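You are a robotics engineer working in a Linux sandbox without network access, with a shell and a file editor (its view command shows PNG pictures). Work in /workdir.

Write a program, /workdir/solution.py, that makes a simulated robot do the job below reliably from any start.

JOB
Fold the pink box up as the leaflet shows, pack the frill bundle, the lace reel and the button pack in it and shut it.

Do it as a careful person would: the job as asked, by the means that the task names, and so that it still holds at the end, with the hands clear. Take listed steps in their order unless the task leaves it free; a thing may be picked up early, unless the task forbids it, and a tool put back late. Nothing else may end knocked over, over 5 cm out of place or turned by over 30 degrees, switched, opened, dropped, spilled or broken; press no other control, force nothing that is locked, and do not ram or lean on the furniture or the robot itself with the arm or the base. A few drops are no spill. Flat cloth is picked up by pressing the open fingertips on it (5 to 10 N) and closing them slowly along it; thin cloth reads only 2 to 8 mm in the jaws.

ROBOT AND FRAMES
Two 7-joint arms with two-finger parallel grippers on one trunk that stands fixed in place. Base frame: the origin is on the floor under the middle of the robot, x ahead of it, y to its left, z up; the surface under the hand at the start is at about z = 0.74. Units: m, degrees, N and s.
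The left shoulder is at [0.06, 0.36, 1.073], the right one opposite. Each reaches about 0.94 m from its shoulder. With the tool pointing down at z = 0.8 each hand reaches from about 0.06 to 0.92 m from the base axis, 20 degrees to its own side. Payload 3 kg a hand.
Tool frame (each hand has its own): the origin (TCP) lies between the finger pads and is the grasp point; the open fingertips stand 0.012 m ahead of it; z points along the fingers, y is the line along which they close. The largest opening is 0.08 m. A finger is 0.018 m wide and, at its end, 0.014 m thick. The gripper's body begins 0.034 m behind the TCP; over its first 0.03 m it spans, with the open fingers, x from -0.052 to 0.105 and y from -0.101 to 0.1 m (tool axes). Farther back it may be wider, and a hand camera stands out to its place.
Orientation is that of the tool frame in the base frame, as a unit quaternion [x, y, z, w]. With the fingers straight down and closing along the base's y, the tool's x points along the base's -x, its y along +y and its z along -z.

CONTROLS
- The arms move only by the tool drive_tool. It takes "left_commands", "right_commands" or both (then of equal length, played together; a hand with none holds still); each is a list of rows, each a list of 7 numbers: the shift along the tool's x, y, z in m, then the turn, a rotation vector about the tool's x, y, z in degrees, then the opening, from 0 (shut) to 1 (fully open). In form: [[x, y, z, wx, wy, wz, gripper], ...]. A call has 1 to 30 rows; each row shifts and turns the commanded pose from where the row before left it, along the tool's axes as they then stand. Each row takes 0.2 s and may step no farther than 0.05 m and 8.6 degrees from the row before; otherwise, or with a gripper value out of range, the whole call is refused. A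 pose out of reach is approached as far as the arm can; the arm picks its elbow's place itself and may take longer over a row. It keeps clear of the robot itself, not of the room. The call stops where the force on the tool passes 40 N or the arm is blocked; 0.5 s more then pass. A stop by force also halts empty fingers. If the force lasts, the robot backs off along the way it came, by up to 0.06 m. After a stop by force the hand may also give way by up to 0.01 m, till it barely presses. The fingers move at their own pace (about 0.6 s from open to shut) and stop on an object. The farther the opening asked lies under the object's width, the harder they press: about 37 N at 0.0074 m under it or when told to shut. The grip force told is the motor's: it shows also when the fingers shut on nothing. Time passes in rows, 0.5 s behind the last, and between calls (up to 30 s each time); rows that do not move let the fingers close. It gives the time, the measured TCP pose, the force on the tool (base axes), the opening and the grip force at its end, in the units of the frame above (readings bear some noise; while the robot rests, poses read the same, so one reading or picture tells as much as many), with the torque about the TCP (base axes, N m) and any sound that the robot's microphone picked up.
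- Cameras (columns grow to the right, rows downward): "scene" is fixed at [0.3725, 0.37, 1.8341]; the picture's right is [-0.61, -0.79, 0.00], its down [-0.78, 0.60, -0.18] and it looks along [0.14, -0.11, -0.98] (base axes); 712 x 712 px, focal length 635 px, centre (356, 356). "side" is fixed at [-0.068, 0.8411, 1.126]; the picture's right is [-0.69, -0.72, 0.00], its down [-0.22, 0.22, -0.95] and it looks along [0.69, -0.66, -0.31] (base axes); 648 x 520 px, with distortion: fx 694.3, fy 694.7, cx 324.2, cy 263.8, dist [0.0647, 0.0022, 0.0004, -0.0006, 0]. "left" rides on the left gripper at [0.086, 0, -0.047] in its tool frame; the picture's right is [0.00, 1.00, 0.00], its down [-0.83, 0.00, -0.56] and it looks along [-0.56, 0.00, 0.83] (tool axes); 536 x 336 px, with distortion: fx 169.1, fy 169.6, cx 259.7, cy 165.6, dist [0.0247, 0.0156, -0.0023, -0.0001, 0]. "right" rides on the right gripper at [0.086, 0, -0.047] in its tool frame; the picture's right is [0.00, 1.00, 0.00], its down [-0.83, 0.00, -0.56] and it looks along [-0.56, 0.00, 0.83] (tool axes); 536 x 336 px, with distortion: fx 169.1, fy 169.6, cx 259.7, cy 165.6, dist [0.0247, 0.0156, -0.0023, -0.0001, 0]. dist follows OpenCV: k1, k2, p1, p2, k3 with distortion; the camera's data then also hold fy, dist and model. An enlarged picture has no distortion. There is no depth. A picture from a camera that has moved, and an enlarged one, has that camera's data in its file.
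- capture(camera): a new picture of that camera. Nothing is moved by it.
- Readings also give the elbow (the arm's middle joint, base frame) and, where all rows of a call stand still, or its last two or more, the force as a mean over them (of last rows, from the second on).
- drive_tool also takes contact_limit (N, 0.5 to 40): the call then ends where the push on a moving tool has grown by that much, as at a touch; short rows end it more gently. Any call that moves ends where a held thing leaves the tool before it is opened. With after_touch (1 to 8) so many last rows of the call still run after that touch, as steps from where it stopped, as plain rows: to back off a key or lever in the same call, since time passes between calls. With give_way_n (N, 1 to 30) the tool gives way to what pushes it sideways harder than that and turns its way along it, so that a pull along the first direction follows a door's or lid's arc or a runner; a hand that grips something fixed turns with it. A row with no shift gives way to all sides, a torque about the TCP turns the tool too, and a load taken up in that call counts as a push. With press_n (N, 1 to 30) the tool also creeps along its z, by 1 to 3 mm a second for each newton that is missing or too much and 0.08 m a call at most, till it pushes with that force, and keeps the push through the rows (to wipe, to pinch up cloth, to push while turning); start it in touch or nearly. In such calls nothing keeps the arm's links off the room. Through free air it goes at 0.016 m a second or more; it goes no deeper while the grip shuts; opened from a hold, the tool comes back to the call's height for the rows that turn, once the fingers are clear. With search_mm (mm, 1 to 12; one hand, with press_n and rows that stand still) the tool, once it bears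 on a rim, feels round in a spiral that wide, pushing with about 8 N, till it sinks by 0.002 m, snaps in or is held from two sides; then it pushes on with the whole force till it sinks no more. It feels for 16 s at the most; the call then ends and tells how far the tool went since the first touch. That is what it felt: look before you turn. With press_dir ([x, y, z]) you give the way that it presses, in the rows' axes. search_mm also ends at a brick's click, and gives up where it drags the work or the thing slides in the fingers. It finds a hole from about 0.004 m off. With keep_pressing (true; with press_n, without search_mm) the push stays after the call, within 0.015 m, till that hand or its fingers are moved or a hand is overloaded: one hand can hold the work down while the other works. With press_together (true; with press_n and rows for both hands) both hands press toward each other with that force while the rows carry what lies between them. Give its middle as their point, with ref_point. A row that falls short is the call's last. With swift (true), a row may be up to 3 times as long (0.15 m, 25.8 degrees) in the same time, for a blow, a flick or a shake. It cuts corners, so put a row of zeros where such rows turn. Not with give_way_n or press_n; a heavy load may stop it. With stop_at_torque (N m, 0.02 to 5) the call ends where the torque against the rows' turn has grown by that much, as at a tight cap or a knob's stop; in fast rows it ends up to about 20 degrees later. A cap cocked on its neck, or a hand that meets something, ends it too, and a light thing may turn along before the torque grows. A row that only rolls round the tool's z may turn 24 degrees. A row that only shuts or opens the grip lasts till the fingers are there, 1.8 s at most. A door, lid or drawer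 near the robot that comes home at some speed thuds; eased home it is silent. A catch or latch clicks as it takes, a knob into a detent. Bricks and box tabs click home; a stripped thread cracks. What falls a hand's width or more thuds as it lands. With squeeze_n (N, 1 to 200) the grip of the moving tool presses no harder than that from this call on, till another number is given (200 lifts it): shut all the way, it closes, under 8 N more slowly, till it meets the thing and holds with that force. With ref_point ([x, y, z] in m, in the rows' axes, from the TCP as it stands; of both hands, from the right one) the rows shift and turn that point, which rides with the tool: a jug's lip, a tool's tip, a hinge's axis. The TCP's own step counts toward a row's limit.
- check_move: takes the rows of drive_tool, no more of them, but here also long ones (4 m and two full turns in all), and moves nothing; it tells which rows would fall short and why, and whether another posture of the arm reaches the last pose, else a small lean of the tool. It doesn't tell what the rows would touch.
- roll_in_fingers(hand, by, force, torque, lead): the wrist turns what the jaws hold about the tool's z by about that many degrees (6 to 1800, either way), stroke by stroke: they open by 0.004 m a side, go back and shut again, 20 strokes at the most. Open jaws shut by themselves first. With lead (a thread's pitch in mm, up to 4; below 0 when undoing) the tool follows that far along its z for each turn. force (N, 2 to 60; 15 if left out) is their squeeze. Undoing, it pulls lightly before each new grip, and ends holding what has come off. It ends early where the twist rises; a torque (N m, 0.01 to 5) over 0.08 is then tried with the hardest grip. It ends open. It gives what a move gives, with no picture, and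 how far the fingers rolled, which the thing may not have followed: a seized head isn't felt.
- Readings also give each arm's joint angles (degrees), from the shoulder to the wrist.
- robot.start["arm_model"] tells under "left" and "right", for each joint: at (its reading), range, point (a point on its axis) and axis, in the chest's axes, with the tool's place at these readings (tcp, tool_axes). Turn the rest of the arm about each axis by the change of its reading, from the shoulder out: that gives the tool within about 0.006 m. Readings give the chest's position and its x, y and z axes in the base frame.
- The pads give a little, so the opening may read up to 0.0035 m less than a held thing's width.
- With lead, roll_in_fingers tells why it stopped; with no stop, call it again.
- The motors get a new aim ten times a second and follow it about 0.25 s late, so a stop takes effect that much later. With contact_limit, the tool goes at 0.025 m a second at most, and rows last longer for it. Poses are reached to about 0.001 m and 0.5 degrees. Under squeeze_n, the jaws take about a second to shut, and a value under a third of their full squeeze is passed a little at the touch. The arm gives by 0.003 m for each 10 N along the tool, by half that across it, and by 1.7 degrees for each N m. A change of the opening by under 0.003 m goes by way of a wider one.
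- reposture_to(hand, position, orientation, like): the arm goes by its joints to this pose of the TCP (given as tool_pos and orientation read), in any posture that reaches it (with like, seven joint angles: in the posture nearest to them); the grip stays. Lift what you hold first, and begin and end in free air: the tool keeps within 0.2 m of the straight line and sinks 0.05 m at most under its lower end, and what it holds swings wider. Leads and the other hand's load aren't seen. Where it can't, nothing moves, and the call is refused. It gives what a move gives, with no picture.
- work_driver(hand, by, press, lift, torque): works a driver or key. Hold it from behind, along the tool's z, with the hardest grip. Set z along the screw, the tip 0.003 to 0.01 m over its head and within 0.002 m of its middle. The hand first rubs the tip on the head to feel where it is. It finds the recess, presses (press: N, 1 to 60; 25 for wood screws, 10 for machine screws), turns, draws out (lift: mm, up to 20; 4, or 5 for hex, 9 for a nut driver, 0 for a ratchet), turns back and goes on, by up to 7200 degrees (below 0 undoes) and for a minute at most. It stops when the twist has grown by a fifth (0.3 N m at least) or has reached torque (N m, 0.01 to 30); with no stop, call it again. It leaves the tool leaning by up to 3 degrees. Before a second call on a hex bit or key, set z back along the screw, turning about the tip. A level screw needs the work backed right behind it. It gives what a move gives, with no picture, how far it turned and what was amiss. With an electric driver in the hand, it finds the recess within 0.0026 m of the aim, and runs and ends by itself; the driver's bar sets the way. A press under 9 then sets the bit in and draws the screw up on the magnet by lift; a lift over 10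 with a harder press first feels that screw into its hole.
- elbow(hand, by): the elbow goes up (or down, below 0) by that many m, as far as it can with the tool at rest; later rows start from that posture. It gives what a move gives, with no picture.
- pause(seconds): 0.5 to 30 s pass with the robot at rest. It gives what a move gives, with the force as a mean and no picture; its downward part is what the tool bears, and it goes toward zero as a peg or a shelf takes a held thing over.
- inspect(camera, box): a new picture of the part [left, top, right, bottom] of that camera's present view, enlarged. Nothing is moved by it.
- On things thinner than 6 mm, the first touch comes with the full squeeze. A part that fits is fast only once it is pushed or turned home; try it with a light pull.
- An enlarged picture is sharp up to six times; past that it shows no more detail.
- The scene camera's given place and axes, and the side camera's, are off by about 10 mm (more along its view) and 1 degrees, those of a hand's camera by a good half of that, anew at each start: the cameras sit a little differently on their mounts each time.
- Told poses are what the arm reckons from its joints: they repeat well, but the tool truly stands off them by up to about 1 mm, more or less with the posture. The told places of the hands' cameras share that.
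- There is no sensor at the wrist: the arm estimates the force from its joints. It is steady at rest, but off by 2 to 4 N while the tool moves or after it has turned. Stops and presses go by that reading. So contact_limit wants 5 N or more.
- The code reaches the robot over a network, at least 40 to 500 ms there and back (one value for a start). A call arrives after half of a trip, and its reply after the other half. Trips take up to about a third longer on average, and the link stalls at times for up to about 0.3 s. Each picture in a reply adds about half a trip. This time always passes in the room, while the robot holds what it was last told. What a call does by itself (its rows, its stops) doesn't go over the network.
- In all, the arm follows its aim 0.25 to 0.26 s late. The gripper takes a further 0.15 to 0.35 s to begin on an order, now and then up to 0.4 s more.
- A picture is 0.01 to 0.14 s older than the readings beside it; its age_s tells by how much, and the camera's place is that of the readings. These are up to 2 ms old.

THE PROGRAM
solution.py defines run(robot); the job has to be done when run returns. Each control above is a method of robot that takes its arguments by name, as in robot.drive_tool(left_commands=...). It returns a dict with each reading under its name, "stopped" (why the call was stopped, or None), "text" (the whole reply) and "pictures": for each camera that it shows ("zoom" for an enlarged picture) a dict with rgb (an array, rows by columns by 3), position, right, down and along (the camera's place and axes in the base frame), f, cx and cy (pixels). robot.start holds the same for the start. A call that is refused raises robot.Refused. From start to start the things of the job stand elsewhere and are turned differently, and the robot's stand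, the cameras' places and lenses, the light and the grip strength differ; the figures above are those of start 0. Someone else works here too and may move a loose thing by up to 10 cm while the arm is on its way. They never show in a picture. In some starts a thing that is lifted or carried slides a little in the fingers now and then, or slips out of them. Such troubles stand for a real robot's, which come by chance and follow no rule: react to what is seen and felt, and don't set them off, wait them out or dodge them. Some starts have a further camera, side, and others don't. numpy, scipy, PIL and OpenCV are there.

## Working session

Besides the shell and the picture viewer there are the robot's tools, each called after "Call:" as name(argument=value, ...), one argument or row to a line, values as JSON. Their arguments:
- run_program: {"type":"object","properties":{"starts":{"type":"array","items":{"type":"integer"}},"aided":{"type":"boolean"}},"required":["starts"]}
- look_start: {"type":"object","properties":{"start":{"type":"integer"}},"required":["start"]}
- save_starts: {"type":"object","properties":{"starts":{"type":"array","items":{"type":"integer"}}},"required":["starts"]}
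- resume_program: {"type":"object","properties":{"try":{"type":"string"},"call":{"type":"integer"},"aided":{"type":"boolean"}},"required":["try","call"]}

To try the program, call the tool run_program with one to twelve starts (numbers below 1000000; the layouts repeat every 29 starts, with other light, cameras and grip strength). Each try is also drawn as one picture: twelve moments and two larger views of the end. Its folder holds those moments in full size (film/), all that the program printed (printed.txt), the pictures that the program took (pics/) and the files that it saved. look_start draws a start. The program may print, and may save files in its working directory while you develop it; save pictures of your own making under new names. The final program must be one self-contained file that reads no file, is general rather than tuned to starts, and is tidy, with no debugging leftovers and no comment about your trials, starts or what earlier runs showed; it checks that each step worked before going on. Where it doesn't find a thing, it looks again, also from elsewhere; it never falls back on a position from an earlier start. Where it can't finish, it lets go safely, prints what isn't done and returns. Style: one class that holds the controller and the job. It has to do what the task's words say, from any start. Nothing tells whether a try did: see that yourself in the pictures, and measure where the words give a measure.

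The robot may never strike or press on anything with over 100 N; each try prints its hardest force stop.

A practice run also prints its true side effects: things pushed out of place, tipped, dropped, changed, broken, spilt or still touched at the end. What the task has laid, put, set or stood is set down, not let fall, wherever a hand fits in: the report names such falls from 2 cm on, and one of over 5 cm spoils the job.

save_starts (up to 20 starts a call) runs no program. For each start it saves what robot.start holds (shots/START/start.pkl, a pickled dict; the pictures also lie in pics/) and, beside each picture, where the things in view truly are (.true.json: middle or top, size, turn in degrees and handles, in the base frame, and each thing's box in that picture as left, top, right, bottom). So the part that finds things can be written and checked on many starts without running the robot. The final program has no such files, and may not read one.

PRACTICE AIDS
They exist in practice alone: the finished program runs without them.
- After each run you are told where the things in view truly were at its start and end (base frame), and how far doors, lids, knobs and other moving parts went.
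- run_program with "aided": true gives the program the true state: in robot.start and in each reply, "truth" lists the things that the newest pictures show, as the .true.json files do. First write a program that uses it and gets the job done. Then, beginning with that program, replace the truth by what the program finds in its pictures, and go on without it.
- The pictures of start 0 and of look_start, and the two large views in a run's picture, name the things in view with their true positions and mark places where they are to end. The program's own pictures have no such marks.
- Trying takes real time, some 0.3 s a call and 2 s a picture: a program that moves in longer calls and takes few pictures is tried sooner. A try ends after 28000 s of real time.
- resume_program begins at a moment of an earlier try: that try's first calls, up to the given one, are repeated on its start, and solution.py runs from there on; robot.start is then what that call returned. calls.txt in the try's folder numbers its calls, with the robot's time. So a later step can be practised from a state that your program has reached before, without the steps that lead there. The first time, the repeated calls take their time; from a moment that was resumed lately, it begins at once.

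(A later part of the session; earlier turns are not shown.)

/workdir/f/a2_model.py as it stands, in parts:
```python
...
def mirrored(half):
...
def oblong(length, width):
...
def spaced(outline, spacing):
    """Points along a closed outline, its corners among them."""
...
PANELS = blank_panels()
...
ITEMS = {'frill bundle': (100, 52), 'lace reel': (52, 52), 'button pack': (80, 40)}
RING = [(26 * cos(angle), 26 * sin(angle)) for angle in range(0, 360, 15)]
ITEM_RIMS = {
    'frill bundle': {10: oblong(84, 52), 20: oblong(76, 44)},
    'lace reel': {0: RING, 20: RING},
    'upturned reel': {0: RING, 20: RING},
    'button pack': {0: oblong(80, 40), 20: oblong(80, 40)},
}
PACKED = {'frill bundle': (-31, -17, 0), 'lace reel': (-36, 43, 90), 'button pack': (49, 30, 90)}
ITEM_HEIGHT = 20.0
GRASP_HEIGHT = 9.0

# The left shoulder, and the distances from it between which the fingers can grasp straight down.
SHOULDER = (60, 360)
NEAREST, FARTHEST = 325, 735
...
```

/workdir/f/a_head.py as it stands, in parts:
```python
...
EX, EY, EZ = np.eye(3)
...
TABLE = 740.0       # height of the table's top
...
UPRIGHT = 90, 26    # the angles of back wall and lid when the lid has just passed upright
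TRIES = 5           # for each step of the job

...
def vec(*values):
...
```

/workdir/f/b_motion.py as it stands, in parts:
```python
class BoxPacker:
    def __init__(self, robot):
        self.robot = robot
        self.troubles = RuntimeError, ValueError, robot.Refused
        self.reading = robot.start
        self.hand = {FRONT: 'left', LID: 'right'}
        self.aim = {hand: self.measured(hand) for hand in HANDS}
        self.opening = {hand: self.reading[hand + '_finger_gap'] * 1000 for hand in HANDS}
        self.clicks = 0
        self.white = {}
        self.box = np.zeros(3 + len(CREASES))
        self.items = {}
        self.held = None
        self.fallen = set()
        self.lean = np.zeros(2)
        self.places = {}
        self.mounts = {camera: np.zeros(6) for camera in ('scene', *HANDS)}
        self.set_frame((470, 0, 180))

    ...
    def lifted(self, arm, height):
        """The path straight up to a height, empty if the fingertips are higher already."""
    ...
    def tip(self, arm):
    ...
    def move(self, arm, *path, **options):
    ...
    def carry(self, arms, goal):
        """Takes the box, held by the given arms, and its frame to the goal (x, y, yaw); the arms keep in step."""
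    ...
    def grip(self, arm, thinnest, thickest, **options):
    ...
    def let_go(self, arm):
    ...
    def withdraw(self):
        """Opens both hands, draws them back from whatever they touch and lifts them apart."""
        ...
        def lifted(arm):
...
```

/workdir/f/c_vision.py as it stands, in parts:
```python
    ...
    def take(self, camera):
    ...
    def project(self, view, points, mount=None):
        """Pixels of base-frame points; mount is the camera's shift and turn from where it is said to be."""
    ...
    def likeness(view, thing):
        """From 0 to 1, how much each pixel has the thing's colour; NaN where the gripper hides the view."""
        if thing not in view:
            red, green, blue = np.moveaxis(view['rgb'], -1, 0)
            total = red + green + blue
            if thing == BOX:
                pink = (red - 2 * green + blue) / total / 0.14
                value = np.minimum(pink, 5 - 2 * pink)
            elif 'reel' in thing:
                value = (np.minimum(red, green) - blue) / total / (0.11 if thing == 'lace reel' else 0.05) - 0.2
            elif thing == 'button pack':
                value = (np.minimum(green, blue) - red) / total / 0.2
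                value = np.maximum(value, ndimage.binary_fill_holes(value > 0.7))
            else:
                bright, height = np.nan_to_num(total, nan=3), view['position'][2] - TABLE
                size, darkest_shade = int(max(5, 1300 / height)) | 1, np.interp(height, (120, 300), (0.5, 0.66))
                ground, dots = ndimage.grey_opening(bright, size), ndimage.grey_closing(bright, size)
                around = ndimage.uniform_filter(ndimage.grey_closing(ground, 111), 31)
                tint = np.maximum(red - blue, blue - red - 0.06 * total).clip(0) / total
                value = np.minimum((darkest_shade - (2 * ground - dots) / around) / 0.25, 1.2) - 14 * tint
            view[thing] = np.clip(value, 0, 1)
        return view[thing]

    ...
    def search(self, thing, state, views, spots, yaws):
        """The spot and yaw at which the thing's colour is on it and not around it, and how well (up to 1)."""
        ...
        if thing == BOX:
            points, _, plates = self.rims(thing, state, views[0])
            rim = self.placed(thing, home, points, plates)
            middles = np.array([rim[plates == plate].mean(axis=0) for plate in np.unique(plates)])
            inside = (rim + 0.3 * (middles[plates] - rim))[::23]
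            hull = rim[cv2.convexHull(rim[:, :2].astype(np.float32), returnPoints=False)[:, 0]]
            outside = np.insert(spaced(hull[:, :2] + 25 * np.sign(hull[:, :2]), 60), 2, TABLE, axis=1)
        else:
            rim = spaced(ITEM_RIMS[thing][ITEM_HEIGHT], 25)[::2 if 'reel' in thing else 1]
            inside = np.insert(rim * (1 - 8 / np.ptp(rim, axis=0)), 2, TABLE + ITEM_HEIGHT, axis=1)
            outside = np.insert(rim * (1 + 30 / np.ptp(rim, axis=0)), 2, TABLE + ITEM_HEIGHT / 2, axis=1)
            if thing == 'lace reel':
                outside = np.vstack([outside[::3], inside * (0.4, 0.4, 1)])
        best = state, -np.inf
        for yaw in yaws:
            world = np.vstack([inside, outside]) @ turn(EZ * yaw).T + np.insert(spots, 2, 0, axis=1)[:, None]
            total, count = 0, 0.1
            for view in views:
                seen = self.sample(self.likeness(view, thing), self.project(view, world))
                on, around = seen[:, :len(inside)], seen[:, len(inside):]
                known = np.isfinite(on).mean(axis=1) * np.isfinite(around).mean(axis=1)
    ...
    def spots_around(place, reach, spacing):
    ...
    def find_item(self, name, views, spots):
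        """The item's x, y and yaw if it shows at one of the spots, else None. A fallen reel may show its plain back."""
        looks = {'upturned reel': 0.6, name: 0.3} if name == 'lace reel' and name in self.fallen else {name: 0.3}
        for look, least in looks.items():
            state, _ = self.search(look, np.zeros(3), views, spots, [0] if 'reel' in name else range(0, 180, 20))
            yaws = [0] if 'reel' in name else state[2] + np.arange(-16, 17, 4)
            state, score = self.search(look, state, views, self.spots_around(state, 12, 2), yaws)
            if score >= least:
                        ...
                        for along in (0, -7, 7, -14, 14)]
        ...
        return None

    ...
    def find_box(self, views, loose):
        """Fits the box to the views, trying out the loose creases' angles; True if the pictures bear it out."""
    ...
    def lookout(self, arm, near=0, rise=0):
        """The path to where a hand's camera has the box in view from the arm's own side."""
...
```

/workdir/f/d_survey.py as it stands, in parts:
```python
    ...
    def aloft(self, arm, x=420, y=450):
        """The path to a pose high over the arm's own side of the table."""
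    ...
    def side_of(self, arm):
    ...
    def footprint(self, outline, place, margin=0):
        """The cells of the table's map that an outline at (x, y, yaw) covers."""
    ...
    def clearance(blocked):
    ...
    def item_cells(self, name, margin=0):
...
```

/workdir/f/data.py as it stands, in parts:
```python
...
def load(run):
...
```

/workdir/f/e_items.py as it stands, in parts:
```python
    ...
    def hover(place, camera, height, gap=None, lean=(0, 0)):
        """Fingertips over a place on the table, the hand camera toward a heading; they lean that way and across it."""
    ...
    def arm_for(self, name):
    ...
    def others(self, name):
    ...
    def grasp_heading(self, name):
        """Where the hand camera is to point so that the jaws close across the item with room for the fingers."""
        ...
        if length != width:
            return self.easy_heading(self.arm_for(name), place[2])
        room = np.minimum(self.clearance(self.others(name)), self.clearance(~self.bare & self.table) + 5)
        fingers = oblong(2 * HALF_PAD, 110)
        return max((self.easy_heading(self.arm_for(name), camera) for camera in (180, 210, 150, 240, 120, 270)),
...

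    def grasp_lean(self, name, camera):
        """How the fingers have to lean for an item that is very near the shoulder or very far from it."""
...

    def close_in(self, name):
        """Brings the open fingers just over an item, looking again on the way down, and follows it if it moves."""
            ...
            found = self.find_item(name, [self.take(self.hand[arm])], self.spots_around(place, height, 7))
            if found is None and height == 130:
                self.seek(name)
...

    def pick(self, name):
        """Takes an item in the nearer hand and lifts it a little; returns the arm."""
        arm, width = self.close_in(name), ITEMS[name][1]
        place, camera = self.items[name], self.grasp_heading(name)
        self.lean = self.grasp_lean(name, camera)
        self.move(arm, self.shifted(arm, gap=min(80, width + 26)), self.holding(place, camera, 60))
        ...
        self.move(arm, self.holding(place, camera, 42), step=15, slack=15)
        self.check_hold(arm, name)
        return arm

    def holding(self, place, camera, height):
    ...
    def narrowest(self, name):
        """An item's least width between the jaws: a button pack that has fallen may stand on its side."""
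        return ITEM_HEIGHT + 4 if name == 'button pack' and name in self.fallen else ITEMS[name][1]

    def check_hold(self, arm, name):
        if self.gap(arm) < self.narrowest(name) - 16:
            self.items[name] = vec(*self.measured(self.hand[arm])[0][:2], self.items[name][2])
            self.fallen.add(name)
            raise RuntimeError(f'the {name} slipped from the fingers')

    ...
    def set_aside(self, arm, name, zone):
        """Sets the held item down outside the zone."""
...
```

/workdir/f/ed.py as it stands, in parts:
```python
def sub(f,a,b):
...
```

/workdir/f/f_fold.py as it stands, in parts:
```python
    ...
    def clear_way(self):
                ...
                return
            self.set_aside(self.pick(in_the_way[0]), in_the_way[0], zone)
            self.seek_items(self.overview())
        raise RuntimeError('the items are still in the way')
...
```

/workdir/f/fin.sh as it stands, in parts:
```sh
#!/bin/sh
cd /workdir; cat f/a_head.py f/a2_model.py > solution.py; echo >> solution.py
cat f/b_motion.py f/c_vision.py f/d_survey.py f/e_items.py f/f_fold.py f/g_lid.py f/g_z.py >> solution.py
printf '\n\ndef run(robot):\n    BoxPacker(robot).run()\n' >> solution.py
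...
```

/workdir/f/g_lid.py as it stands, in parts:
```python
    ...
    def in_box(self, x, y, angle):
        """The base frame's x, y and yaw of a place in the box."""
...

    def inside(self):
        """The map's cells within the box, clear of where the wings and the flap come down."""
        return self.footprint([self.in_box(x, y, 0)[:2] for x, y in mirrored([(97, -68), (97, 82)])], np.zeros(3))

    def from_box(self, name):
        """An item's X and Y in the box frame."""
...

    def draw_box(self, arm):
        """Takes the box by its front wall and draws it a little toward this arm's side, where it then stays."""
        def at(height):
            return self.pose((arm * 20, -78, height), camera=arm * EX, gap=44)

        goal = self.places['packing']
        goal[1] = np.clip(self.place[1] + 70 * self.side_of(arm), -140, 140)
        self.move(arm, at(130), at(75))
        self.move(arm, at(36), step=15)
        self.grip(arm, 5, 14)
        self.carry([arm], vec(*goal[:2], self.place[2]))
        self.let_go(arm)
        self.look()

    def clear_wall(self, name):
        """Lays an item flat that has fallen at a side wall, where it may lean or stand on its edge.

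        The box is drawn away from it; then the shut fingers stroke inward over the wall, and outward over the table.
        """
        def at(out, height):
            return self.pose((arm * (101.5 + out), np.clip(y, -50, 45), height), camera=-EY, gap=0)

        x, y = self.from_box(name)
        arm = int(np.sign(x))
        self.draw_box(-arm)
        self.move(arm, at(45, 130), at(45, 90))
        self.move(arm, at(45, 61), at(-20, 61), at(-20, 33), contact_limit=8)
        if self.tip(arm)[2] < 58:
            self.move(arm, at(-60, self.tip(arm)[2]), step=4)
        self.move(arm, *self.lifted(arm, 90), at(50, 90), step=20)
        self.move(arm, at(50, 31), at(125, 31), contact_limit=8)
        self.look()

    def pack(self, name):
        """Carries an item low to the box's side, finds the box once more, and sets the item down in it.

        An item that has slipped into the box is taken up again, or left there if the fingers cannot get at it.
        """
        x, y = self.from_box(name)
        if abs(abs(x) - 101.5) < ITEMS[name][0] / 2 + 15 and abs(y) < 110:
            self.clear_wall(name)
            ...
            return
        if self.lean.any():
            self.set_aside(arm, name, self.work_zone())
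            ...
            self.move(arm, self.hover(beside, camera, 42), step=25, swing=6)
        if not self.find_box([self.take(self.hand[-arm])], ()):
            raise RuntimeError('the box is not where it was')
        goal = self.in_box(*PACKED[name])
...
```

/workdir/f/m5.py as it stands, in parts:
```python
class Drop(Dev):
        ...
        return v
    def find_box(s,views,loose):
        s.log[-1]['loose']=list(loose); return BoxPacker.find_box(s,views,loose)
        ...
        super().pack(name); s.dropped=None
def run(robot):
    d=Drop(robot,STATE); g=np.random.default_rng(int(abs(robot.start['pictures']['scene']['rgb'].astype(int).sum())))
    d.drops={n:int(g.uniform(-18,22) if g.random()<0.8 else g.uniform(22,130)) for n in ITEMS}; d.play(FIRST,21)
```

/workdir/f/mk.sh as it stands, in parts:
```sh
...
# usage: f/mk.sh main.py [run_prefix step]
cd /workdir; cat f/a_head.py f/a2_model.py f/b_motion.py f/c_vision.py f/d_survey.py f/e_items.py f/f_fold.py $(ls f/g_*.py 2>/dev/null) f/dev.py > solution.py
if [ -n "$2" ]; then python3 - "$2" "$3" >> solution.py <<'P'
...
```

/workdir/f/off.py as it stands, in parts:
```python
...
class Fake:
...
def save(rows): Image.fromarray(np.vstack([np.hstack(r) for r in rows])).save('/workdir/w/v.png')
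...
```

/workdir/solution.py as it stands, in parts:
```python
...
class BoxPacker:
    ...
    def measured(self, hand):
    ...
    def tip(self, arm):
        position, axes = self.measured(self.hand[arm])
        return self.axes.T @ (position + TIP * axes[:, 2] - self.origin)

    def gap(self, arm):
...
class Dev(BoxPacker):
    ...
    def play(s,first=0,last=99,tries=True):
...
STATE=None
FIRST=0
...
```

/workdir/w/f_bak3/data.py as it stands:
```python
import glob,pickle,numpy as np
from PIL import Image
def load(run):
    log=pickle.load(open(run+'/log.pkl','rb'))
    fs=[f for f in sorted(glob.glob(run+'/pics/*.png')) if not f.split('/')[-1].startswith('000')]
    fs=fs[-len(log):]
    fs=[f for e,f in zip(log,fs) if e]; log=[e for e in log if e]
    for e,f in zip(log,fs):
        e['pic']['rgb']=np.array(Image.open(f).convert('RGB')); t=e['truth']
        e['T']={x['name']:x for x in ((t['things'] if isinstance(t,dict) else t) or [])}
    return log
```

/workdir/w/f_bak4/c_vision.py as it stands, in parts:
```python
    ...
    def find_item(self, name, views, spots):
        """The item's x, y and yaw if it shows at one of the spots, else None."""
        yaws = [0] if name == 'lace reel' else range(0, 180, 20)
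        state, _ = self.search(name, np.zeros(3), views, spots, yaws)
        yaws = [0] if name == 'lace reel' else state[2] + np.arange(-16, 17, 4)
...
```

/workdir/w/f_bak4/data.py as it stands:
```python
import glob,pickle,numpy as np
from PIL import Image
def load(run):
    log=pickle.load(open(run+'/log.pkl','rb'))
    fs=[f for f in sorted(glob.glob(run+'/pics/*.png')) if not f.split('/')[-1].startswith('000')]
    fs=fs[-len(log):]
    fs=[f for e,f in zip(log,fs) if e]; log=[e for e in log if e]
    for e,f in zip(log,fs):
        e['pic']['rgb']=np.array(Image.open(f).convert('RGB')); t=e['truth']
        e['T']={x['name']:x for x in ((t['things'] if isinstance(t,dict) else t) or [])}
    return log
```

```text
truly, at the start (base frame, m): pink box middle [0.565, 0.156, 0.741], turned 149.0 degrees; frill bundle middle [0.526, 0.455, 0.75], turned -107.0 degrees; pink box inside top [0.564, 0.155, 0.743], turned 149.0 degrees; lace reel middle [0.509, -0.227, 0.75], turned 30.0 degrees; button pack middle [0.643, -0.34, 0.75], turned -81.0 degrees; pink box left lid wing middle [0.554, -0.088, 0.741], turned to 0.0 degrees (shut 90.0, open 0.0); pink box right side middle [0.456, 0.223, 0.741], turned to 0.0 degrees (shut 90.0, open 0.0); pink box right front ear middle [0.512, 0.315, 0.741], turned to -0.0 degrees (shut 90.0, open 0.0); pink box lid flap middle [0.404, -0.108, 0.741], turned to 0.0 degrees (shut 90.0, open 0.0); pink box lid middle [0.455, -0.024, 0.741], turned to -0.0 degrees (shut 90.0, open 0.0); pink box right back ear middle [0.4, 0.131, 0.741], turned to 0.0 degrees (shut 90.0, open 0.0); pink box front wall middle [0.622, 0.248, 0.741], turned to -0.0 degrees (shut 90.0, open 0.0); pink box left back ear middle [0.618, -0.002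, 0.741], turned to 0.0 degrees (shut 90.0, open 0.0); pink box wall top middle [0.637, 0.274, 0.741], turned to -0.0 degrees (shut 90.0, open 0.0); pink box inner wall middle [0.652, 0.299, 0.741], turned to -0.0 degrees (shut 90.0, open 0.0); pink box back wall middle [0.509, 0.064, 0.741], turned to -0.0 degrees (shut 90.0, open 0.0)
truly, at the end (base frame, m): pink box middle [0.515, 0.035, 0.741], turned -179.0 degrees; frill bundle middle [0.546, 0.051, 0.753], turned 1.0 degrees; pink box inside top [0.515, 0.033, 0.743], turned -179.0 degrees; lace reel middle [0.552, -0.01, 0.753], turned -118.0 degrees; button pack middle [0.457, 0.0, 0.753], turned 91.0 degrees; pink box wall top middle [0.514, 0.114, 0.795], turned to 80.6 degrees (shut 90.0, open 0.0); pink box front wall middle [0.514, 0.117, 0.768], turned to 89.5 degrees (shut 90.0, open 0.0); pink box inner wall middle [0.514, 0.11, 0.77], turned to 98.6 degrees (shut 90.0, open 0.0); pink box lid flap middle [0.514, 0.106, 0.771], turned to 89.4 degrees (shut 90.0, open 0.0); pink box left front ear middle [0.586, 0.114, 0.768], turned to 89.6 degrees (shut 90.0, open 0.0); pink box right front ear middle [0.441, 0.112, 0.768], turned to 89.6 degrees (shut 90.0, open 0.0); pink box lid middle [0.515, 0.03, 0.794], turned to 90.8 degrees (shut 90.0, open 0.0); pink box left lid wing middle [0.612, 0.034, 0.773], turned to 88.2 degrees (shut 90.0, open 0.0); pink box right lid wing middle [0.417, 0.032, 0.773], turned to 88.0 degrees (shut 90.0, open 0.0); pink box left side middle [0.616, 0.036, 0.768], turned to 89.3 degrees (shut 90.0, open 0.0); pink box right side middle [0.413, 0.034, 0.768], turned to 89.3 degrees (shut 90.0, open 0.0)
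truly, parts that move: pink box left lid wing turns from 90 (shut) to 0 (open) degrees: 0 at the start, -0.1 to 150.1 on the way, 88.2 at the end; pink box right side turns from 90 (shut) to 0 (open) degrees: 0 at the start, -1.9 to 145.3 on the way, 89.3 at the end; pink box right front ear turns from 90 (shut) to 0 (open) degrees: -0 at the start, -20.6 to 142.9 on the way, 89.6 at the end; pink box lid flap turns from 90 (shut) to 0 (open) degrees: 0 at the start, -5.1 to 110.1 on the way, 89.4 at the end; pink box lid turns from 90 (shut) to 0 (open) degrees: -0 at the start, -0.7 to 90.8 on the way, 90.8 at the end; pink box right back ear turns from 90 (shut) to 0 (open) degrees: 0 at the start, -20.8 to 141.2 on the way, 89.6 at the end; pink box front wall turns from 90 (shut) to 0 (open) degrees: -0 at the start, -0 to 90.5 on the way, 89.5 at the end; pink box left back ear turns from 90 (shut) to 0 (open) degrees: 0 at the start, -25.3 to 139.8 on the way, 89.6 at the end
0; 1; 2;   settle 3 [0.9 2.5] [0.4 0.8]
3; 4; 5; 6; 7; 8; 9; 10; 11; 12; 13; 14; 15; 16; 17;   STOP 383: F(-200,-17,42) F(-3,3,1) g0.0 L(280,-20,190) F(0,1,-1) g80.0 fw=90 wt=81 iw=98 bw=28 lid=18 fl=62 sF=90 wF=88 eFf=90 eFb=84 sN=89 wN=84 eNf=90 eNb=82 |-0,-2 y-0 t0
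    []
Trying again, as stopped in row 28 (left hand): the held thing left the tool; the commanded pose is now the measured one.
Nothing was put back, as the frill bundle slipped from the fingers.
  STOP 401: F(-96,-17,80) F(0,-2,-1) g0.0 L(281,-20,190) F(0,0,1) g80.0  |-0,-2 y-0 t0
    []
Trying again, as stopped in row 8 (left hand): the held thing left the tool; the commanded pose is now the measured one.
Nothing was put back, as the frill bundle slipped from the fingers.
18; Trying again, as dropped -7.
Nothing was put back, as the lace reel slipped from the fingers.
l(153,41,10)t180 l(223,39,10)t180 l(223,40,10)t180 l(-36,44,13)t180 19;   STOP 527: F(-280,-20,190) F(2,0,0) g80.0 L(294,56,42) F(-1,-2,-0) g0.0  |1,-2 y-0 t0
    []
Trying again, as stopped in row 10 (right hand): the held thing left the tool; the commanded pose is now the measured one.
Nothing was put back, as the button pack slipped from the fingers.
Trying again, as dropped 6.
Nothing was put back, as the button pack slipped from the fingers.
b(59,30,13)t180  b?  settle 1 [2.9 0.4] [0.7 0.4]
20; t 1302.0 calls 635 =88 eNb=90 |0,0 y-0 t0

start 97: the program ran to its end; ended at 1111 s after 562 calls; force stops 0; side effects: box buttons was dropped, not set down; picture: runs/123_start97/film.png
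truly, at the start (base frame, m): pink box middle [0.682, 0.025, 0.741], turned 173.0 degrees; frill bundle middle [0.607, 0.262, 0.75], turned -134.0 degrees; pink box inside top [0.682, 0.023, 0.743], turned 173.0 degrees; lace reel middle [0.665, -0.52, 0.75], turned 109.0 degrees; button pack middle [0.507, -0.533, 0.75], turned -63.0 degrees; pink box lid flap middle [0.642, -0.283, 0.741], turned to 0.0 degrees (shut 90.0, open 0.0); pink box right side middle [0.555, 0.041, 0.741], turned to 0.0 degrees (shut 90.0, open 0.0); pink box right front ear middle [0.569, 0.148, 0.741], turned to -0.0 degrees (shut 90.0, open 0.0); pink box right back ear middle [0.541, -0.066, 0.741], turned to 0.0 degrees (shut 90.0, open 0.0); pink box right lid wing middle [0.538, -0.173, 0.741], turned to 0.0 degrees (shut 90.0, open 0.0); pink box lid middle [0.655, -0.185, 0.741], turned to 0.0 degrees (shut 90.0, open 0.0); pink box front wall middle [0.696, 0.132, 0.741], turned to -0.0 degrees (shut 90.0, open 0.0); pink box wall top middle [0.7, 0.162, 0.741], turned to -0.0 degrees (shut 90.0, open 0.0); pink box back wall middle [0.668, -0.083, 0.741], turned to -0.0 degrees (shut 90.0, open 0.0); pink box left lid wing middle [0.771, -0.203, 0.741], turned to 0.0 degrees (shut 90.0, open 0.0); pink box inner wall middle [0.703, 0.191, 0.741], turned to -0.0 degrees (shut 90.0, open 0.0)
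truly, at the end (base frame, m): pink box middle [0.515, 0.033, 0.741], turned -180.0 degrees; frill bundle middle [0.544, 0.046, 0.753], turned 0.0 degrees; pink box inside top [0.515, 0.032, 0.743], turned -180.0 degrees; lace reel middle [0.55, -0.011, 0.753], turned 159.0 degrees; button pack middle [0.454, -0.003, 0.753], turned 90.0 degrees; pink box wall top middle [0.514, 0.112, 0.795], turned to 80.8 degrees (shut 90.0, open 0.0); pink box front wall middle [0.514, 0.115, 0.768], turned to 89.5 degrees (shut 90.0, open 0.0); pink box inner wall middle [0.514, 0.108, 0.77], turned to 98.4 degrees (shut 90.0, open 0.0); pink box lid flap middle [0.514, 0.105, 0.771], turned to 89.4 degrees (shut 90.0, open 0.0); pink box left front ear middle [0.587, 0.112, 0.768], turned to 89.6 degrees (shut 90.0, open 0.0); pink box right front ear middle [0.442, 0.112, 0.768], turned to 89.6 degrees (shut 90.0, open 0.0); pink box lid middle [0.515, 0.028, 0.794], turned to 90.8 degrees (shut 90.0, open 0.0); pink box left lid wing middle [0.612, 0.032, 0.773], turned to 89.1 degrees (shut 90.0, open 0.0); pink box right lid wing middle [0.417, 0.031, 0.773], turned to 88.0 degrees (shut 90.0, open 0.0); pink box left side middle [0.616, 0.034, 0.768], turned to 89.6 degrees (shut 90.0, open 0.0); pink box right side middle [0.413, 0.033, 0.768], turned to 89.3 degrees (shut 90.0, open 0.0)
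truly, parts that move: pink box lid flap turns from 90 (shut) to 0 (open) degrees: 0 at the start, -0.1 to 115 on the way, 89.4 at the end; pink box right side turns from 90 (shut) to 0 (open) degrees: 0 at the start, -1.6 to 145.1 on the way, 89.3 at the end; pink box right front ear turns from 90 (shut) to 0 (open) degrees: -0 at the start, -20 to 144.2 on the way, 89.6 at the end; pink box right back ear turns from 90 (shut) to 0 (open) degrees: 0 at the start, -20.3 to 142.3 on the way, 89.6 at the end; pink box right lid wing turns from 90 (shut) to 0 (open) degrees: 0 at the start, -0.5 to 145.9 on the way, 88 at the end; pink box lid turns from 90 (shut) to 0 (open) degrees: 0 at the start, -1.2 to 90.8 on the way, 90.8 at the end; pink box front wall turns from 90 (shut) to 0 (open) degrees: -0 at the start, -0 to 90.5 on the way, 89.5 at the end; pink box wall top turns from 90 (shut) to 0 (open) degrees: -0 at the start, -0 to 98.2 on the way, 80.8 at the end
0; 1; 2; 3; 4; 5; 6; 7; 8; 9; 10; 11; 12; 13; 14; 15; 16; 17; Trying again, as dropped 19.
Nothing was put back, as the frill bundle slipped from the fingers.
f(-72,-14,40)t44 f(-71,-14,40)t44 f(-26,-14,13)t0 f(-29,-14,13)t0 18; Trying again, as dropped 20.
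Nothing was put back, as the lace reel slipped from the fingers.
l(27,44,13)t180 l(28,43,13)t180 l(29,43,13)t180 l(-35,42,13)t180 19; Trying again, as dropped 5.
Nothing was put back, as the button pack slipped from the fingers.
b(60,33,13)t180 b(60,32,13)t180 b(61,32,13)t180  b?  settle 1 [2.1 0.5] [0.5 0.3]
b(59,33,13)t180 20; t 1110.6 calls 562 90 eNb=90 |-1,1 y-0 t0

start 98: the program ran to its end; ended at 926 s after 477 calls; force stops 2, the hardest at 43 N; side effects: none; picture: runs/123_start98/film.png
truly, at the start (base frame, m): pink box middle [0.634, 0.146, 0.741], turned 168.0 degrees; frill bundle middle [0.491, 0.358, 0.75], turned 25.0 degrees; pink box inside top [0.634, 0.144, 0.743], turned 168.0 degrees; lace reel middle [0.527, -0.444, 0.75], turned -95.0 degrees; button pack middle [0.676, -0.449, 0.75], turned 93.0 degrees; pink box right front ear middle [0.531, 0.278, 0.741], turned to -0.0 degrees (shut 90.0, open 0.0); pink box front wall middle [0.657, 0.252, 0.741], turned to -0.0 degrees (shut 90.0, open 0.0); pink box right side middle [0.509, 0.173, 0.741], turned to 0.0 degrees (shut 90.0, open 0.0); pink box wall top middle [0.663, 0.281, 0.741], turned to -0.0 degrees (shut 90.0, open 0.0); pink box inner wall middle [0.669, 0.31, 0.741], turned to -0.0 degrees (shut 90.0, open 0.0); pink box right back ear middle [0.487, 0.067, 0.741], turned to 0.0 degrees (shut 90.0, open 0.0); pink box back wall middle [0.612, 0.04, 0.741], turned to -0.0 degrees (shut 90.0, open 0.0); pink box lid flap middle [0.57, -0.157, 0.741], turned to 0.0 degrees (shut 90.0, open 0.0); pink box left front ear middle [0.782, 0.225, 0.741], turned to -0.0 degrees (shut 90.0, open 0.0); pink box left side middle [0.76, 0.119, 0.741],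 turned to 0.0 degrees (shut 90.0, open 0.0); pink box left lid wing middle [0.705, -0.088, 0.741], turned to 0.0 degrees (shut 90.0, open 0.0)
truly, at the end (base frame, m): pink box middle [0.514, -0.07, 0.741], turned -90.0 degrees; frill bundle middle [0.502, -0.02, 0.753], turned -90.0 degrees; pink box inside top [0.516, -0.07, 0.743], turned -90.0 degrees; lace reel middle [0.567, -0.132, 0.769], turned 179.0 degrees; button pack middle [0.676, -0.449, 0.75], turned 93.0 degrees; pink box right back ear middle [0.595, -0.142, 0.769], turned to 84.3 degrees (shut 90.0, open 0.0); pink box right lid wing middle [0.691, -0.168, 0.837], turned to 84.5 degrees (shut 90.0, open 0.0); pink box right side middle [0.514, -0.172, 0.768], turned to 88.7 degrees (shut 90.0, open 0.0); pink box lid middle [0.7, -0.069, 0.818], turned to -0.8 degrees (shut 90.0, open 0.0); pink box back wall middle [0.617, -0.069, 0.757], turned to 36.8 degrees (shut 90.0, open 0.0); pink box wall top middle [0.435, -0.07, 0.795], turned to 80.4 degrees (shut 90.0, open 0.0); pink box left back ear middle [0.594, 0.003, 0.768], turned to 85.4 degrees (shut 90.0, open 0.0); pink box inner wall middle [0.439, -0.07, 0.77], turned to 98.8 degrees (shut 90.0, open 0.0); pink box right front ear middle [0.436, -0.143, 0.769], turned to 89.6 degrees (shut 90.0, open 0.0); pink box front wall middle [0.432, -0.07, 0.768], turned to 89.5 degrees (shut 90.0, open 0.0); pink box lid flap middle [0.759, -0.069, 0.885], turned to 61.8 degrees (shut 90.0, open 0.0)
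truly, parts that move: pink box right front ear turns from 90 (shut) to 0 (open) degrees: -0 at the start, -23.3 to 144.2 on the way, 89.6 at the end; pink box front wall turns from 90 (shut) to 0 (open) degrees: -0 at the start, -0 to 90.5 on the way, 89.5 at the end; pink box right side turns from 90 (shut) to 0 (open) degrees: 0 at the start, -2.1 to 146.3 on the way, 88.7 at the end; pink box wall top turns from 90 (shut) to 0 (open) degrees: -0 at the start, -0 to 98.3 on the way, 80.4 at the end; pink box inner wall turns from 90 (shut) to 0 (open) degrees: -0 at the start, -0 to 109.5 on the way, 98.8 at the end; pink box right back ear turns from 90 (shut) to 0 (open) degrees: 0 at the start, -23.5 to 142.1 on the way, 84.3 at the end; pink box back wall turns from 90 (shut) to 0 (open) degrees: -0 at the start, -1.9 to 90 on the way, 36.8 at the end; pink box lid flap turns from 90 (shut) to 0 (open) degrees: 0 at the start, -0.1 to 107.6 on the way, 61.8 at the end
0; 1; 2; 3; 4; 5; 6; 7; 8; 9; 10; 11; 12; 13; 14; 15; 16; 17; Trying again, as dropped 2.
Nothing was put back, as the frill bundle slipped from the fingers.
f(-87,-17,49)t65 f(-87,-17,48)t64 f(-70,-19,40)t44  f? f?f(-71,-18,40)t44 18; Trying again, as the fingers shut at 34 mm.
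   418 ["row 1 (row 1: the arm can't take that pose from this posture; short by 0.0 m and 3.0 degrees)"]
  strayed 419 left [ -2.7   8.1 -21.8] [0. 0. 0.]
Trying again, as the fingers shut at 33 mm.
   428 ["row 1 (row 1: the arm can't take that pose from this posture; short by 0.0 m and 3.0 degrees)"]
  strayed 429 left [ -2.8   6.2 -19.4] [0. 0. 0.]
  STOP 436: F(-95,-8,57) F(2,-3,0) g43.8 L(347,-121,290) F(2,1,1) g80.0 fw=90 wt=80 iw=99 bw=37 fl=62 sF=88 wF=89 eFf=90 eFb=84 sN=89 wN=84 eNf=90 eNb=84 |-1,-2 y-0 t0
    []
Trying again, as stopped in row 4 (left hand): the force on the tool passed its limit at 43 N (the readings are from after the stop); the commanded pose is now the measured one.
  STOP 446: F(-98,-8,53) F(1,-2,4) g43.7 L(348,-121,290) F(2,1,1) g80.0  |-0,-3 y-0 t0
    []
Trying again, as stopped in row 4 (left hand): the force on the tool passed its limit at 40 N (the readings are from after the stop); the commanded pose is now the measured one.
  STOP 474: F(-282,-20,190) F(2,0,-2) g80.0 L(-7,44,80) F(-3,2,-1) g0.0  |-1,-3 y-1 t0
    []
FAILED stopped in row 11 (right hand): the held thing left the tool; the commanded pose is now the measured one
Nothing was put back, as the lace reel slipped from the fingers.
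t 926.1 calls 477  |-1,-3 y-1 t0
```

```bash
cd /workdir/f; cat > t21.py <<'E'
from off import *
import data
def load2(run):
    log=[e for e in pickle.load(open(run+'/log.pkl','rb')) if e and e['cam']!='scene']
    fs=[f for f in sorted(glob.glob(run+'/pics/*.png')) if not f.split('/')[-1].startswith('000') and 'scene' not in f][-len(log):]
    for e,f in zip(log,fs):
        e['f']=f; t=e['truth']; e['T']={x['name']:x for x in ((t['things'] if isinstance(t,dict) else t) or [])}
    return log
def views(st,name,cond,n=3):
    L=load2('/workdir/runs/123_start%d'%st); r=Fake(L); b=BoxPacker(r); out=[]; T={}
    for e in L:
        T.update(e['T'])
        if e['tag']=='pack' and name in e['T'] and cond(e['T'][name]):
            e['pic']['rgb']=np.array(Image.open(e['f']).convert('RGB'))
            b.white=e['white']; b.mounts=e['mounts']; b.hand=e['hand']; r.cur=e; b.reading=e['reading']; v=b.take(e['cam'])
            p=np.multiply(T[name]['centre'],1000)
            out.append((np.linalg.norm(v['position']-p),b,e,v,p,dict(T)))
    return out
if __name__=='__main__':
  rows=[]
  for st,name,cond in ((88,'button pack',lambda t:t['tilt']==90),(94,'button pack',lambda t:t['tilt']==90),(91,'lace reel',lambda t:t['tilt']==90),(97,'button pack',lambda t:t['tilt']==180),(87,'frill bundle',lambda t:t['centre'][1]<0)):
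    o=sorted(views(st,name,cond),key=lambda x:x[0]); row=[]
    for d,b,e,v,p,T in (o[0],o[len(o)//3],o[len(o)//2]):
        b.mounts=e['mounts']; px=b.project(v,p); r=55; im=np.pad(e['pic']['rgb'],((r,r),(r,r),(0,0))); x,y=np.clip(px.astype(int),0,(535,335))+r
        row.append(cv2.resize(im[y-r:y+r,x-r:x+r],None,fx=2.6,fy=2.6,interpolation=cv2.INTER_CUBIC))
    rows.append(np.vstack(row))
  save([rows])
E
python3 t21.py
```

```text
(no output)
```

View /workdir/w/v.png

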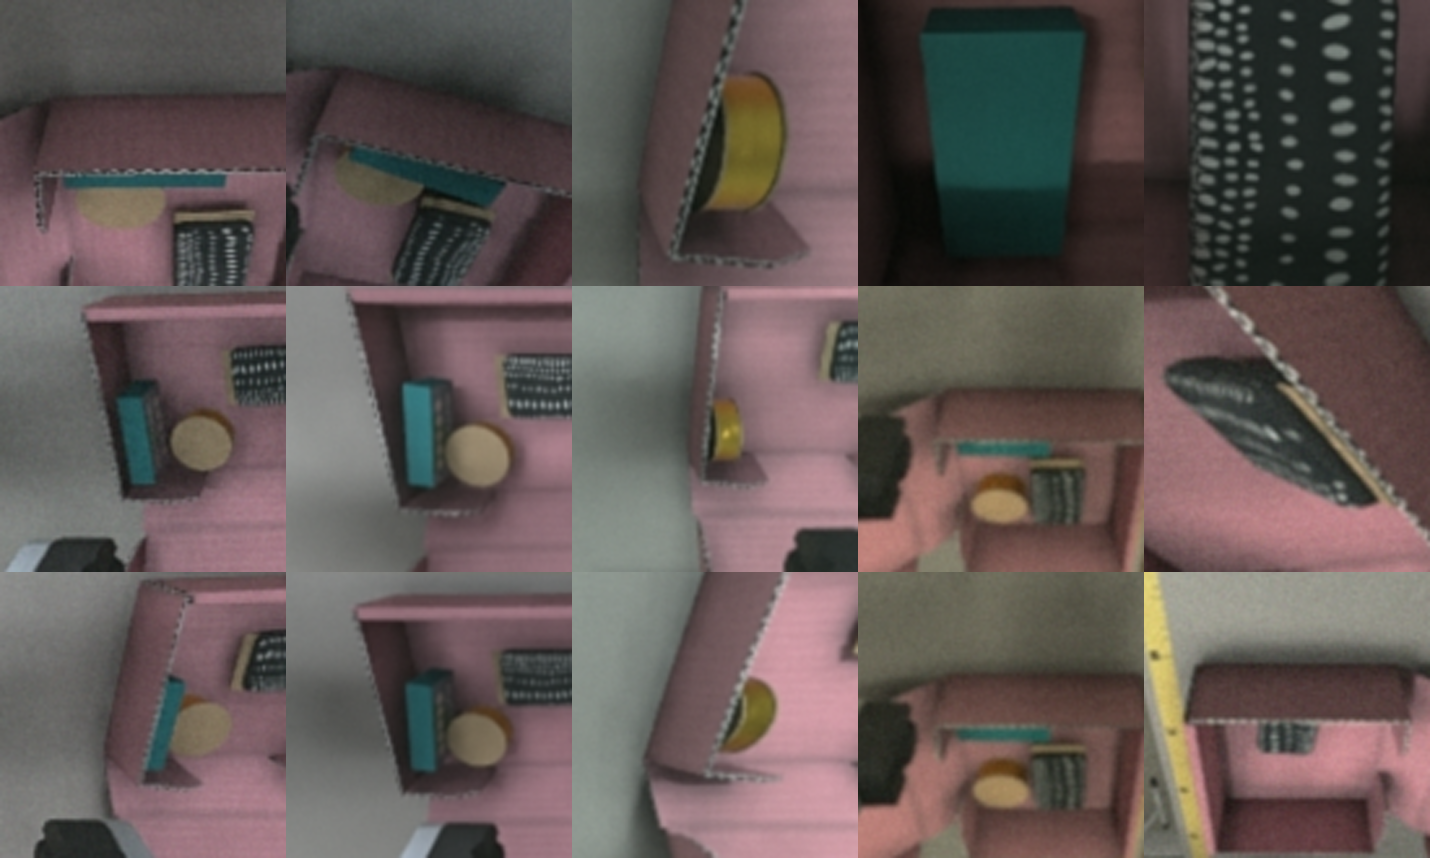

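```bash
cd /workdir; cp -r f w/f_bak5; cd f; cat > e.py <<'E'
from ed import *
def between(f,a,b,new):
    s=open(f).read(); i=s.index(a); j=s.index(b,i); open(f,'w').write(s[:i]+new+s[j:])
sub('a_head.py',"TRIES = 5 ","TRIES = 7 ")
sub('a2_model.py',"""    'upturned reel': {0: RING, 20: RING},
    'button pack': {0: oblong(80, 40), 20: oblong(80, 40)},
}
""","""    'button pack': {0: oblong(80, 40), 20: oblong(80, 40)},
    'upturned reel': {0: RING, 20: RING},
    'tipped pack': {0: oblong(80, 20), 40: oblong(80, 20)},
}
# How an item may look once it has fallen, and how well a picture has to match each of these looks.
FALLEN_LOOKS = {'frill bundle': {'frill bundle': 0.3}, 'lace reel': {'upturned reel': 0.6, 'lace reel': 0.3},
                'button pack': {'button pack': 0.3, 'tipped pack': 0.4}}
""")
sub('a2_model.py',"ITEM_HEIGHT = 20.0\n","")
sub('c_vision.py',"elif thing == 'button pack':","elif 'pack' in thing:")
between('c_vision.py',"            rim = spaced(ITEM_RIMS[thing][ITEM_HEIGHT]","            if thing == 'lace reel':\n                outside","""            top = max(ITEM_RIMS[thing])
            rim = spaced(ITEM_RIMS[thing][top], 25)[::2 if 'reel' in thing else 1]
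            inside = np.insert(rim * (1 - 8 / np.ptp(rim, axis=0)), 2, TABLE + top, axis=1)
            outside = np.insert(rim * (1 + 30 / np.ptp(rim, axis=0)), 2, TABLE + top - 10, axis=1)
""")
between('c_vision.py','        """The item\'s x, y and yaw if it shows','            state, _ = self.search(look','''        """The item's x, y and yaw if it shows at one of the spots, else None."""
        for look, least in (FALLEN_LOOKS[name] if name in self.fallen else {name: 0.3}).items():
''')
sub('b_motion.py',"self.fallen = set()","self.fallen = {}")
sub('e_items.py',"self.fallen.add(name)","self.fallen[name] = arm")
sub('e_items.py',"return ITEM_HEIGHT + 4 if","return 24 if")
sub('e_items.py',"""        room = np.minimum(self.clearance(self.others(name)), self.clearance(~self.bare & self.table) + 5)
""","""        walls = self.footprint(PANELS['base'][3], self.place) & ~self.inside(76)
        room = np.minimum(self.clearance(self.others(name) | walls), self.clearance(~self.bare & self.table) + 5)
""")
between('e_items.py',"    def close_in(","            if found is None and height == 130:",'''    def glance(self, name, height):
        """Looks for an item from over the place where it was last; returns the arm and where it is seen, or None."""
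        arm, place, camera = self.arm_for(name), self.items[name], self.grasp_heading(name)
        pose = self.hover(place, camera, height, 80, self.grasp_lean(name, camera))
        self.move(arm, *self.lifted(arm, height), pose, still=3, step=40, slack=40)
        return arm, self.find_item(name, [self.take(self.hand[arm])], self.spots_around(place, height, 7))

    def close_in(self, name):
        """Brings the open fingers just over an item, looking again on the way down, and follows it if it moves."""
        arm, height = self.arm_for(name), 130
        for _ in range(10):
            if arm != self.arm_for(name):
                self.move(arm, *self.aloft(arm))
            place, (arm, found) = self.items[name], self.glance(name, height)
''')
between('g_lid.py',"    def inside(self):","    def from_box",'''    def inside(self, back=82):
        """The map's cells within the box, clear of where the wings and the flap come down, up to Y = back."""
        return self.footprint([self.in_box(x, y, 0)[:2] for x, y in mirrored([(97, -68), (97, back)])], np.zeros(3))

''')
between('g_lid.py',"    def draw_box(","        if self.lean.any():",'''    def draw_box(self, arm):
        """Takes the box by its front wall and draws it, with what is in it, a little toward this arm's side."""
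        def at(height):
            return self.pose((arm * 20, -78, height), camera=arm * EX, gap=44)

        goal, start = self.places['packing'], self.place
        goal[1] = np.clip(start[1] + 70 * self.side_of(arm), -140, 140)
        within = [name for name in ITEMS if np.abs(self.from_box(name)).max() < 110]
        self.move(arm, at(130), at(75))
        self.move(arm, at(36), step=15)
        self.grip(arm, 5, 14)
        self.carry([arm], vec(*goal[:2], start[2]))
        for name in within:
            self.items[name] = self.items[name] + self.place - start
        self.let_go(arm)
        self.look()

    def wall_at(self, name):
        """The side wall at which an item has fallen; None if it fell elsewhere or is seen to lie clear of the walls."""
        x, y = self.from_box(name)
        if name not in self.fallen or abs(x) > 190 or abs(y) > 110:
            return None
        arm, found = self.glance(name, 130)
        self.move(arm, *self.lookout(arm))
        if found is None:
            return self.fallen[name]
        self.items[name] = found
        x = self.from_box(name)[0]
        return int(np.sign(x)) if abs(PACKED[name][0]) + 6 < abs(x) < 160 else None

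    def clear_wall(self, name, arm):
        """Frees an item that has fallen at the side wall on this arm's side, where it may lean or stand on its edge.

        The box is drawn away from what lies outside. The shut fingers stroke outward over the table and inward over
        the wall; then they feel their way down inside it, and draw what they meet toward the box's middle.
        """
        def at(out, height):
            return self.pose((arm * (101.5 + out), y, height), camera=-EY, gap=0)

        y = np.clip(self.from_box(name)[1], -50, 45)
        self.items[name] = self.in_box(arm * 101.5, y, PACKED[name][2])
        self.draw_box(-arm)
        self.move(arm, at(45, 130), at(45, 70))
        self.move(arm, at(45, 31), at(125, 31), contact_limit=8)
        self.move(arm, *self.lifted(arm, 70), at(45, 70), step=20)
        self.move(arm, at(45, 61), at(-70, 61), contact_limit=8)
        for _ in range(4):
            self.move(arm, *self.lifted(arm, 125), at(-18, 125), at(-18, 100), step=20)
            self.move(arm, at(-18, 15), contact_limit=8)
            height = self.tip(arm)[2]
            self.move(arm, at(-28, 15) if height < 18 else at(-60, height - 2), step=4)
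            self.look()
            if height < 18:
                return

    def pack(self, name):
        """Carries an item low to the box's side, finds the box once more, and sets the item down in it.

        An item that has slipped into the box is taken up again, or left there if the fingers cannot get at it.
        """
        wall = self.wall_at(name)
        if wall:
            self.clear_wall(name, wall)
        try:
            arm = self.pick(name)
        except RuntimeError:
            if self.held or not self.inside()[self.item_cells(name)].all():
                raise
            self.withdraw()
            self.look()
            return
''')
sub('g_lid.py',"""        if not self.find_box([self.take(self.hand[-arm])], ()):
""","""        if abs(self.from_box(name)[0]) > 110 and not self.find_box([self.take(self.hand[-arm])], ()):
""")
E
python3 e.py; grep -n "ITEM_HEIGHT" *.py | grep -v "^t\|^e.py"; sed -n '/def pack/,/# ------/p' g_lid.py
cat > t22.py <<'E'
from t21 import *
for st in (88,94):
    o=sorted(views(st,'button pack',lambda t:t['tilt']==90),key=lambda x:x[0])
    for d,b,e,v,p,T in o[:5]:
        b.mounts=e['mounts']; b.fallen={'button pack':1}; sp=b.spots_around(p,130,7); r=[]
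        for look in ('button pack','tipped pack'):
            s,sc=b.search(look,np.zeros(3),[v],sp,range(0,180,20)); s,sc=b.search(look,s,[v],b.spots_around(s,12,2),s[2]+np.arange(-16,17,4)); r+=['%.2f'%sc,s[:2]-p[:2]]
        f=b.find_item('button pack',[v],sp); print(st,v['position']-p,*r,None if f is None else (f[:2]-p[:2],f[2]))
E
python3 t22.py
```

```text
    def pack(self, name):
        """Carries an item low to the box's side, finds the box once more, and sets the item down in it.

        An item that has slipped into the box is taken up again, or left there if the fingers cannot get at it.
        """
        wall = self.wall_at(name)
        if wall:
            self.clear_wall(name, wall)
        try:
            arm = self.pick(name)
        except RuntimeError:
            if self.held or not self.inside()[self.item_cells(name)].all():
                raise
            self.withdraw()
            self.look()
            return
        if self.lean.any():
            self.set_aside(arm, name, self.work_zone())
            return self.pack(name)
        beside = self.in_box(arm * 200, *PACKED[name][1:])
        camera = self.easy_heading(arm, beside[2])
        self.move(-arm, *self.lookout(-arm))
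        if arm * self.from_box(name)[0] > 200:
            self.move(arm, self.hover(beside, camera, 42), step=25, swing=6)
        if abs(self.from_box(name)[0]) > 110 and not self.find_box([self.take(self.hand[-arm])], ()):
            raise RuntimeError('the box is not where it was')
        goal = self.in_box(*PACKED[name])
        camera += wrap(goal[2] - camera, 180)
        self.move(arm, *self.lifted(arm, 80), self.hover(goal, camera, 80), step=25, swing=6)
        self.set_down(arm, name, goal, camera, 2 * HALF_CARD)
        found = self.find_item(name, [self.take(self.hand[arm])], self.spots_around(goal, 35, 7))
        self.look()
        if found is None:
            raise RuntimeError(f'the {name} is not seen in the box')
        self.items[name] = found
        if not self.inside()[self.item_cells(name)].all():
            raise RuntimeError(f'the {name} lies in the way of the lid')

    # ---------------------------------------------------------------- shutting
88 [   3.7 -171.3  166.4] 0.13 [-6. 15.] 0.19 [-1.  1.] None
88 [   3.7 -172.2  165.8] 0.13 [ 3. 17.] 0.18 [ 1. 13.] None
88 [   3.9 -172.   166.3] 0.13 [ 5. 17.] 0.18 [1. 1.] None
88 [   4.5 -172.5  166.2] 0.13 [-4. 17.] 0.19 [-1.  1.] None
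88 [ -43.7 -280.   226. ] 0.05 [ 3. 52.] 0.06 [-1. 15.] None
94 [  38.1 -172.5  165.6] 0.17 [-10.  38.] 0.37 [-20.   5.] None
94 [  39.  -172.4  165.6] 0.17 [-2. 38.] 0.34 [-18.   5.] None
94 [  38.3 -172.9  165.6] 0.18 [-8. 38.] 0.36 [-20.   5.] None
94 [  38.3 -172.7  165.9] 0.17 [-6. 36.] 0.36 [-18.   5.] None
94 [ -34.6 -285.   225.6] 0.12 [-1. 49.] 0.22 [-1.  4.] None
```

```bash
cd /workdir/f; cat > e.py <<'E'
from ed import *
sub('e_items.py',"walls = self.footprint(PANELS['base'][3], self.place) & ~self.inside(76)","walls = self.footprint(PANELS['base'][3], self.place, 10) & ~self.inside()")
sub('g_lid.py',"def inside(self, back=82):","def inside(self):")
sub('g_lid.py',"come down, up to Y = back.","come down.")
sub('g_lid.py',"(97, back)","(97, 82)")
sub('e_items.py',"""            self.items[name] = vec(*self.measured(self.hand[arm])[0][:2], self.items[name][2])
""","""            position, axes = self.measured(self.hand[arm])
            self.items[name] = vec(*position[:2], np.degrees(np.arctan2(axes[1, 0], axes[0, 0])))
""")
sub('e_items.py','''    def pick(self, name):
        """Takes an item in the nearer hand and lifts it a little; returns the arm."""
        arm, width = self.close_in(name), ITEMS[name][1]
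        place, camera = self.items[name], self.grasp_heading(name)
''','''    def pick(self, arm, name):
        """Takes the item that lies under the open fingers and lifts it a little."""
        place, camera, width = self.items[name], self.grasp_heading(name), ITEMS[name][1]
''')
sub('e_items.py',"""        self.check_hold(arm, name)
        return arm
""","""        self.check_hold(arm, name)
""")
sub('f_fold.py',"""            self.set_aside(self.pick(in_the_way[0]), in_the_way[0], zone)
""","""            arm = self.close_in(in_the_way[0])
            self.pick(arm, in_the_way[0])
            self.set_aside(arm, in_the_way[0], zone)
""")
sub('g_lid.py',"""        try:
            arm = self.pick(name)
""","""        arm = self.close_in(name)
        try:
            self.pick(arm, name)
""")
sub('a2_model.py',"'tipped pack': 0.4","'tipped pack': 0.3")
E
python3 e.py; grep -n "pick(" a*.py b_*.py c_*.py d_*.py e_items.py f_fold.py g_*.py
python3 - <<'E'
s=open('m5.py').read()
s=s.replace("    def find_box","""    def clear_wall(s,name,arm):
        print('CW',arm,end=' '); super().clear_wall(name,arm)
    def pick(s,arm,name):
        try: super().pick(arm,name)
        except RuntimeError as e: print('PICK:',e,end=' '); raise
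    def find_box""")
open('m5.py','w').write(s)
i=s.index('def run(robot)')
open('m4.py','w').write(s[:i]+"def run(robot):\n    d=Drop(robot,STATE); d.drops=dict(zip(ITEMS,DROPS)); d.play(FIRST,20)\n")
E
cd ..; f/mk.sh f/m4.py 117_start81 17; echo "DROPS=(2,7,0); TRIES=4" >> solution.py
```

```text
e_items.py:65:    def pick(self, arm, name):
f_fold.py:26:            self.pick(arm, in_the_way[0])
g_lid.py:156:            self.pick(arm, name)
undefined DROPS 1601
/workdir/runs/117_start81 call 343
```

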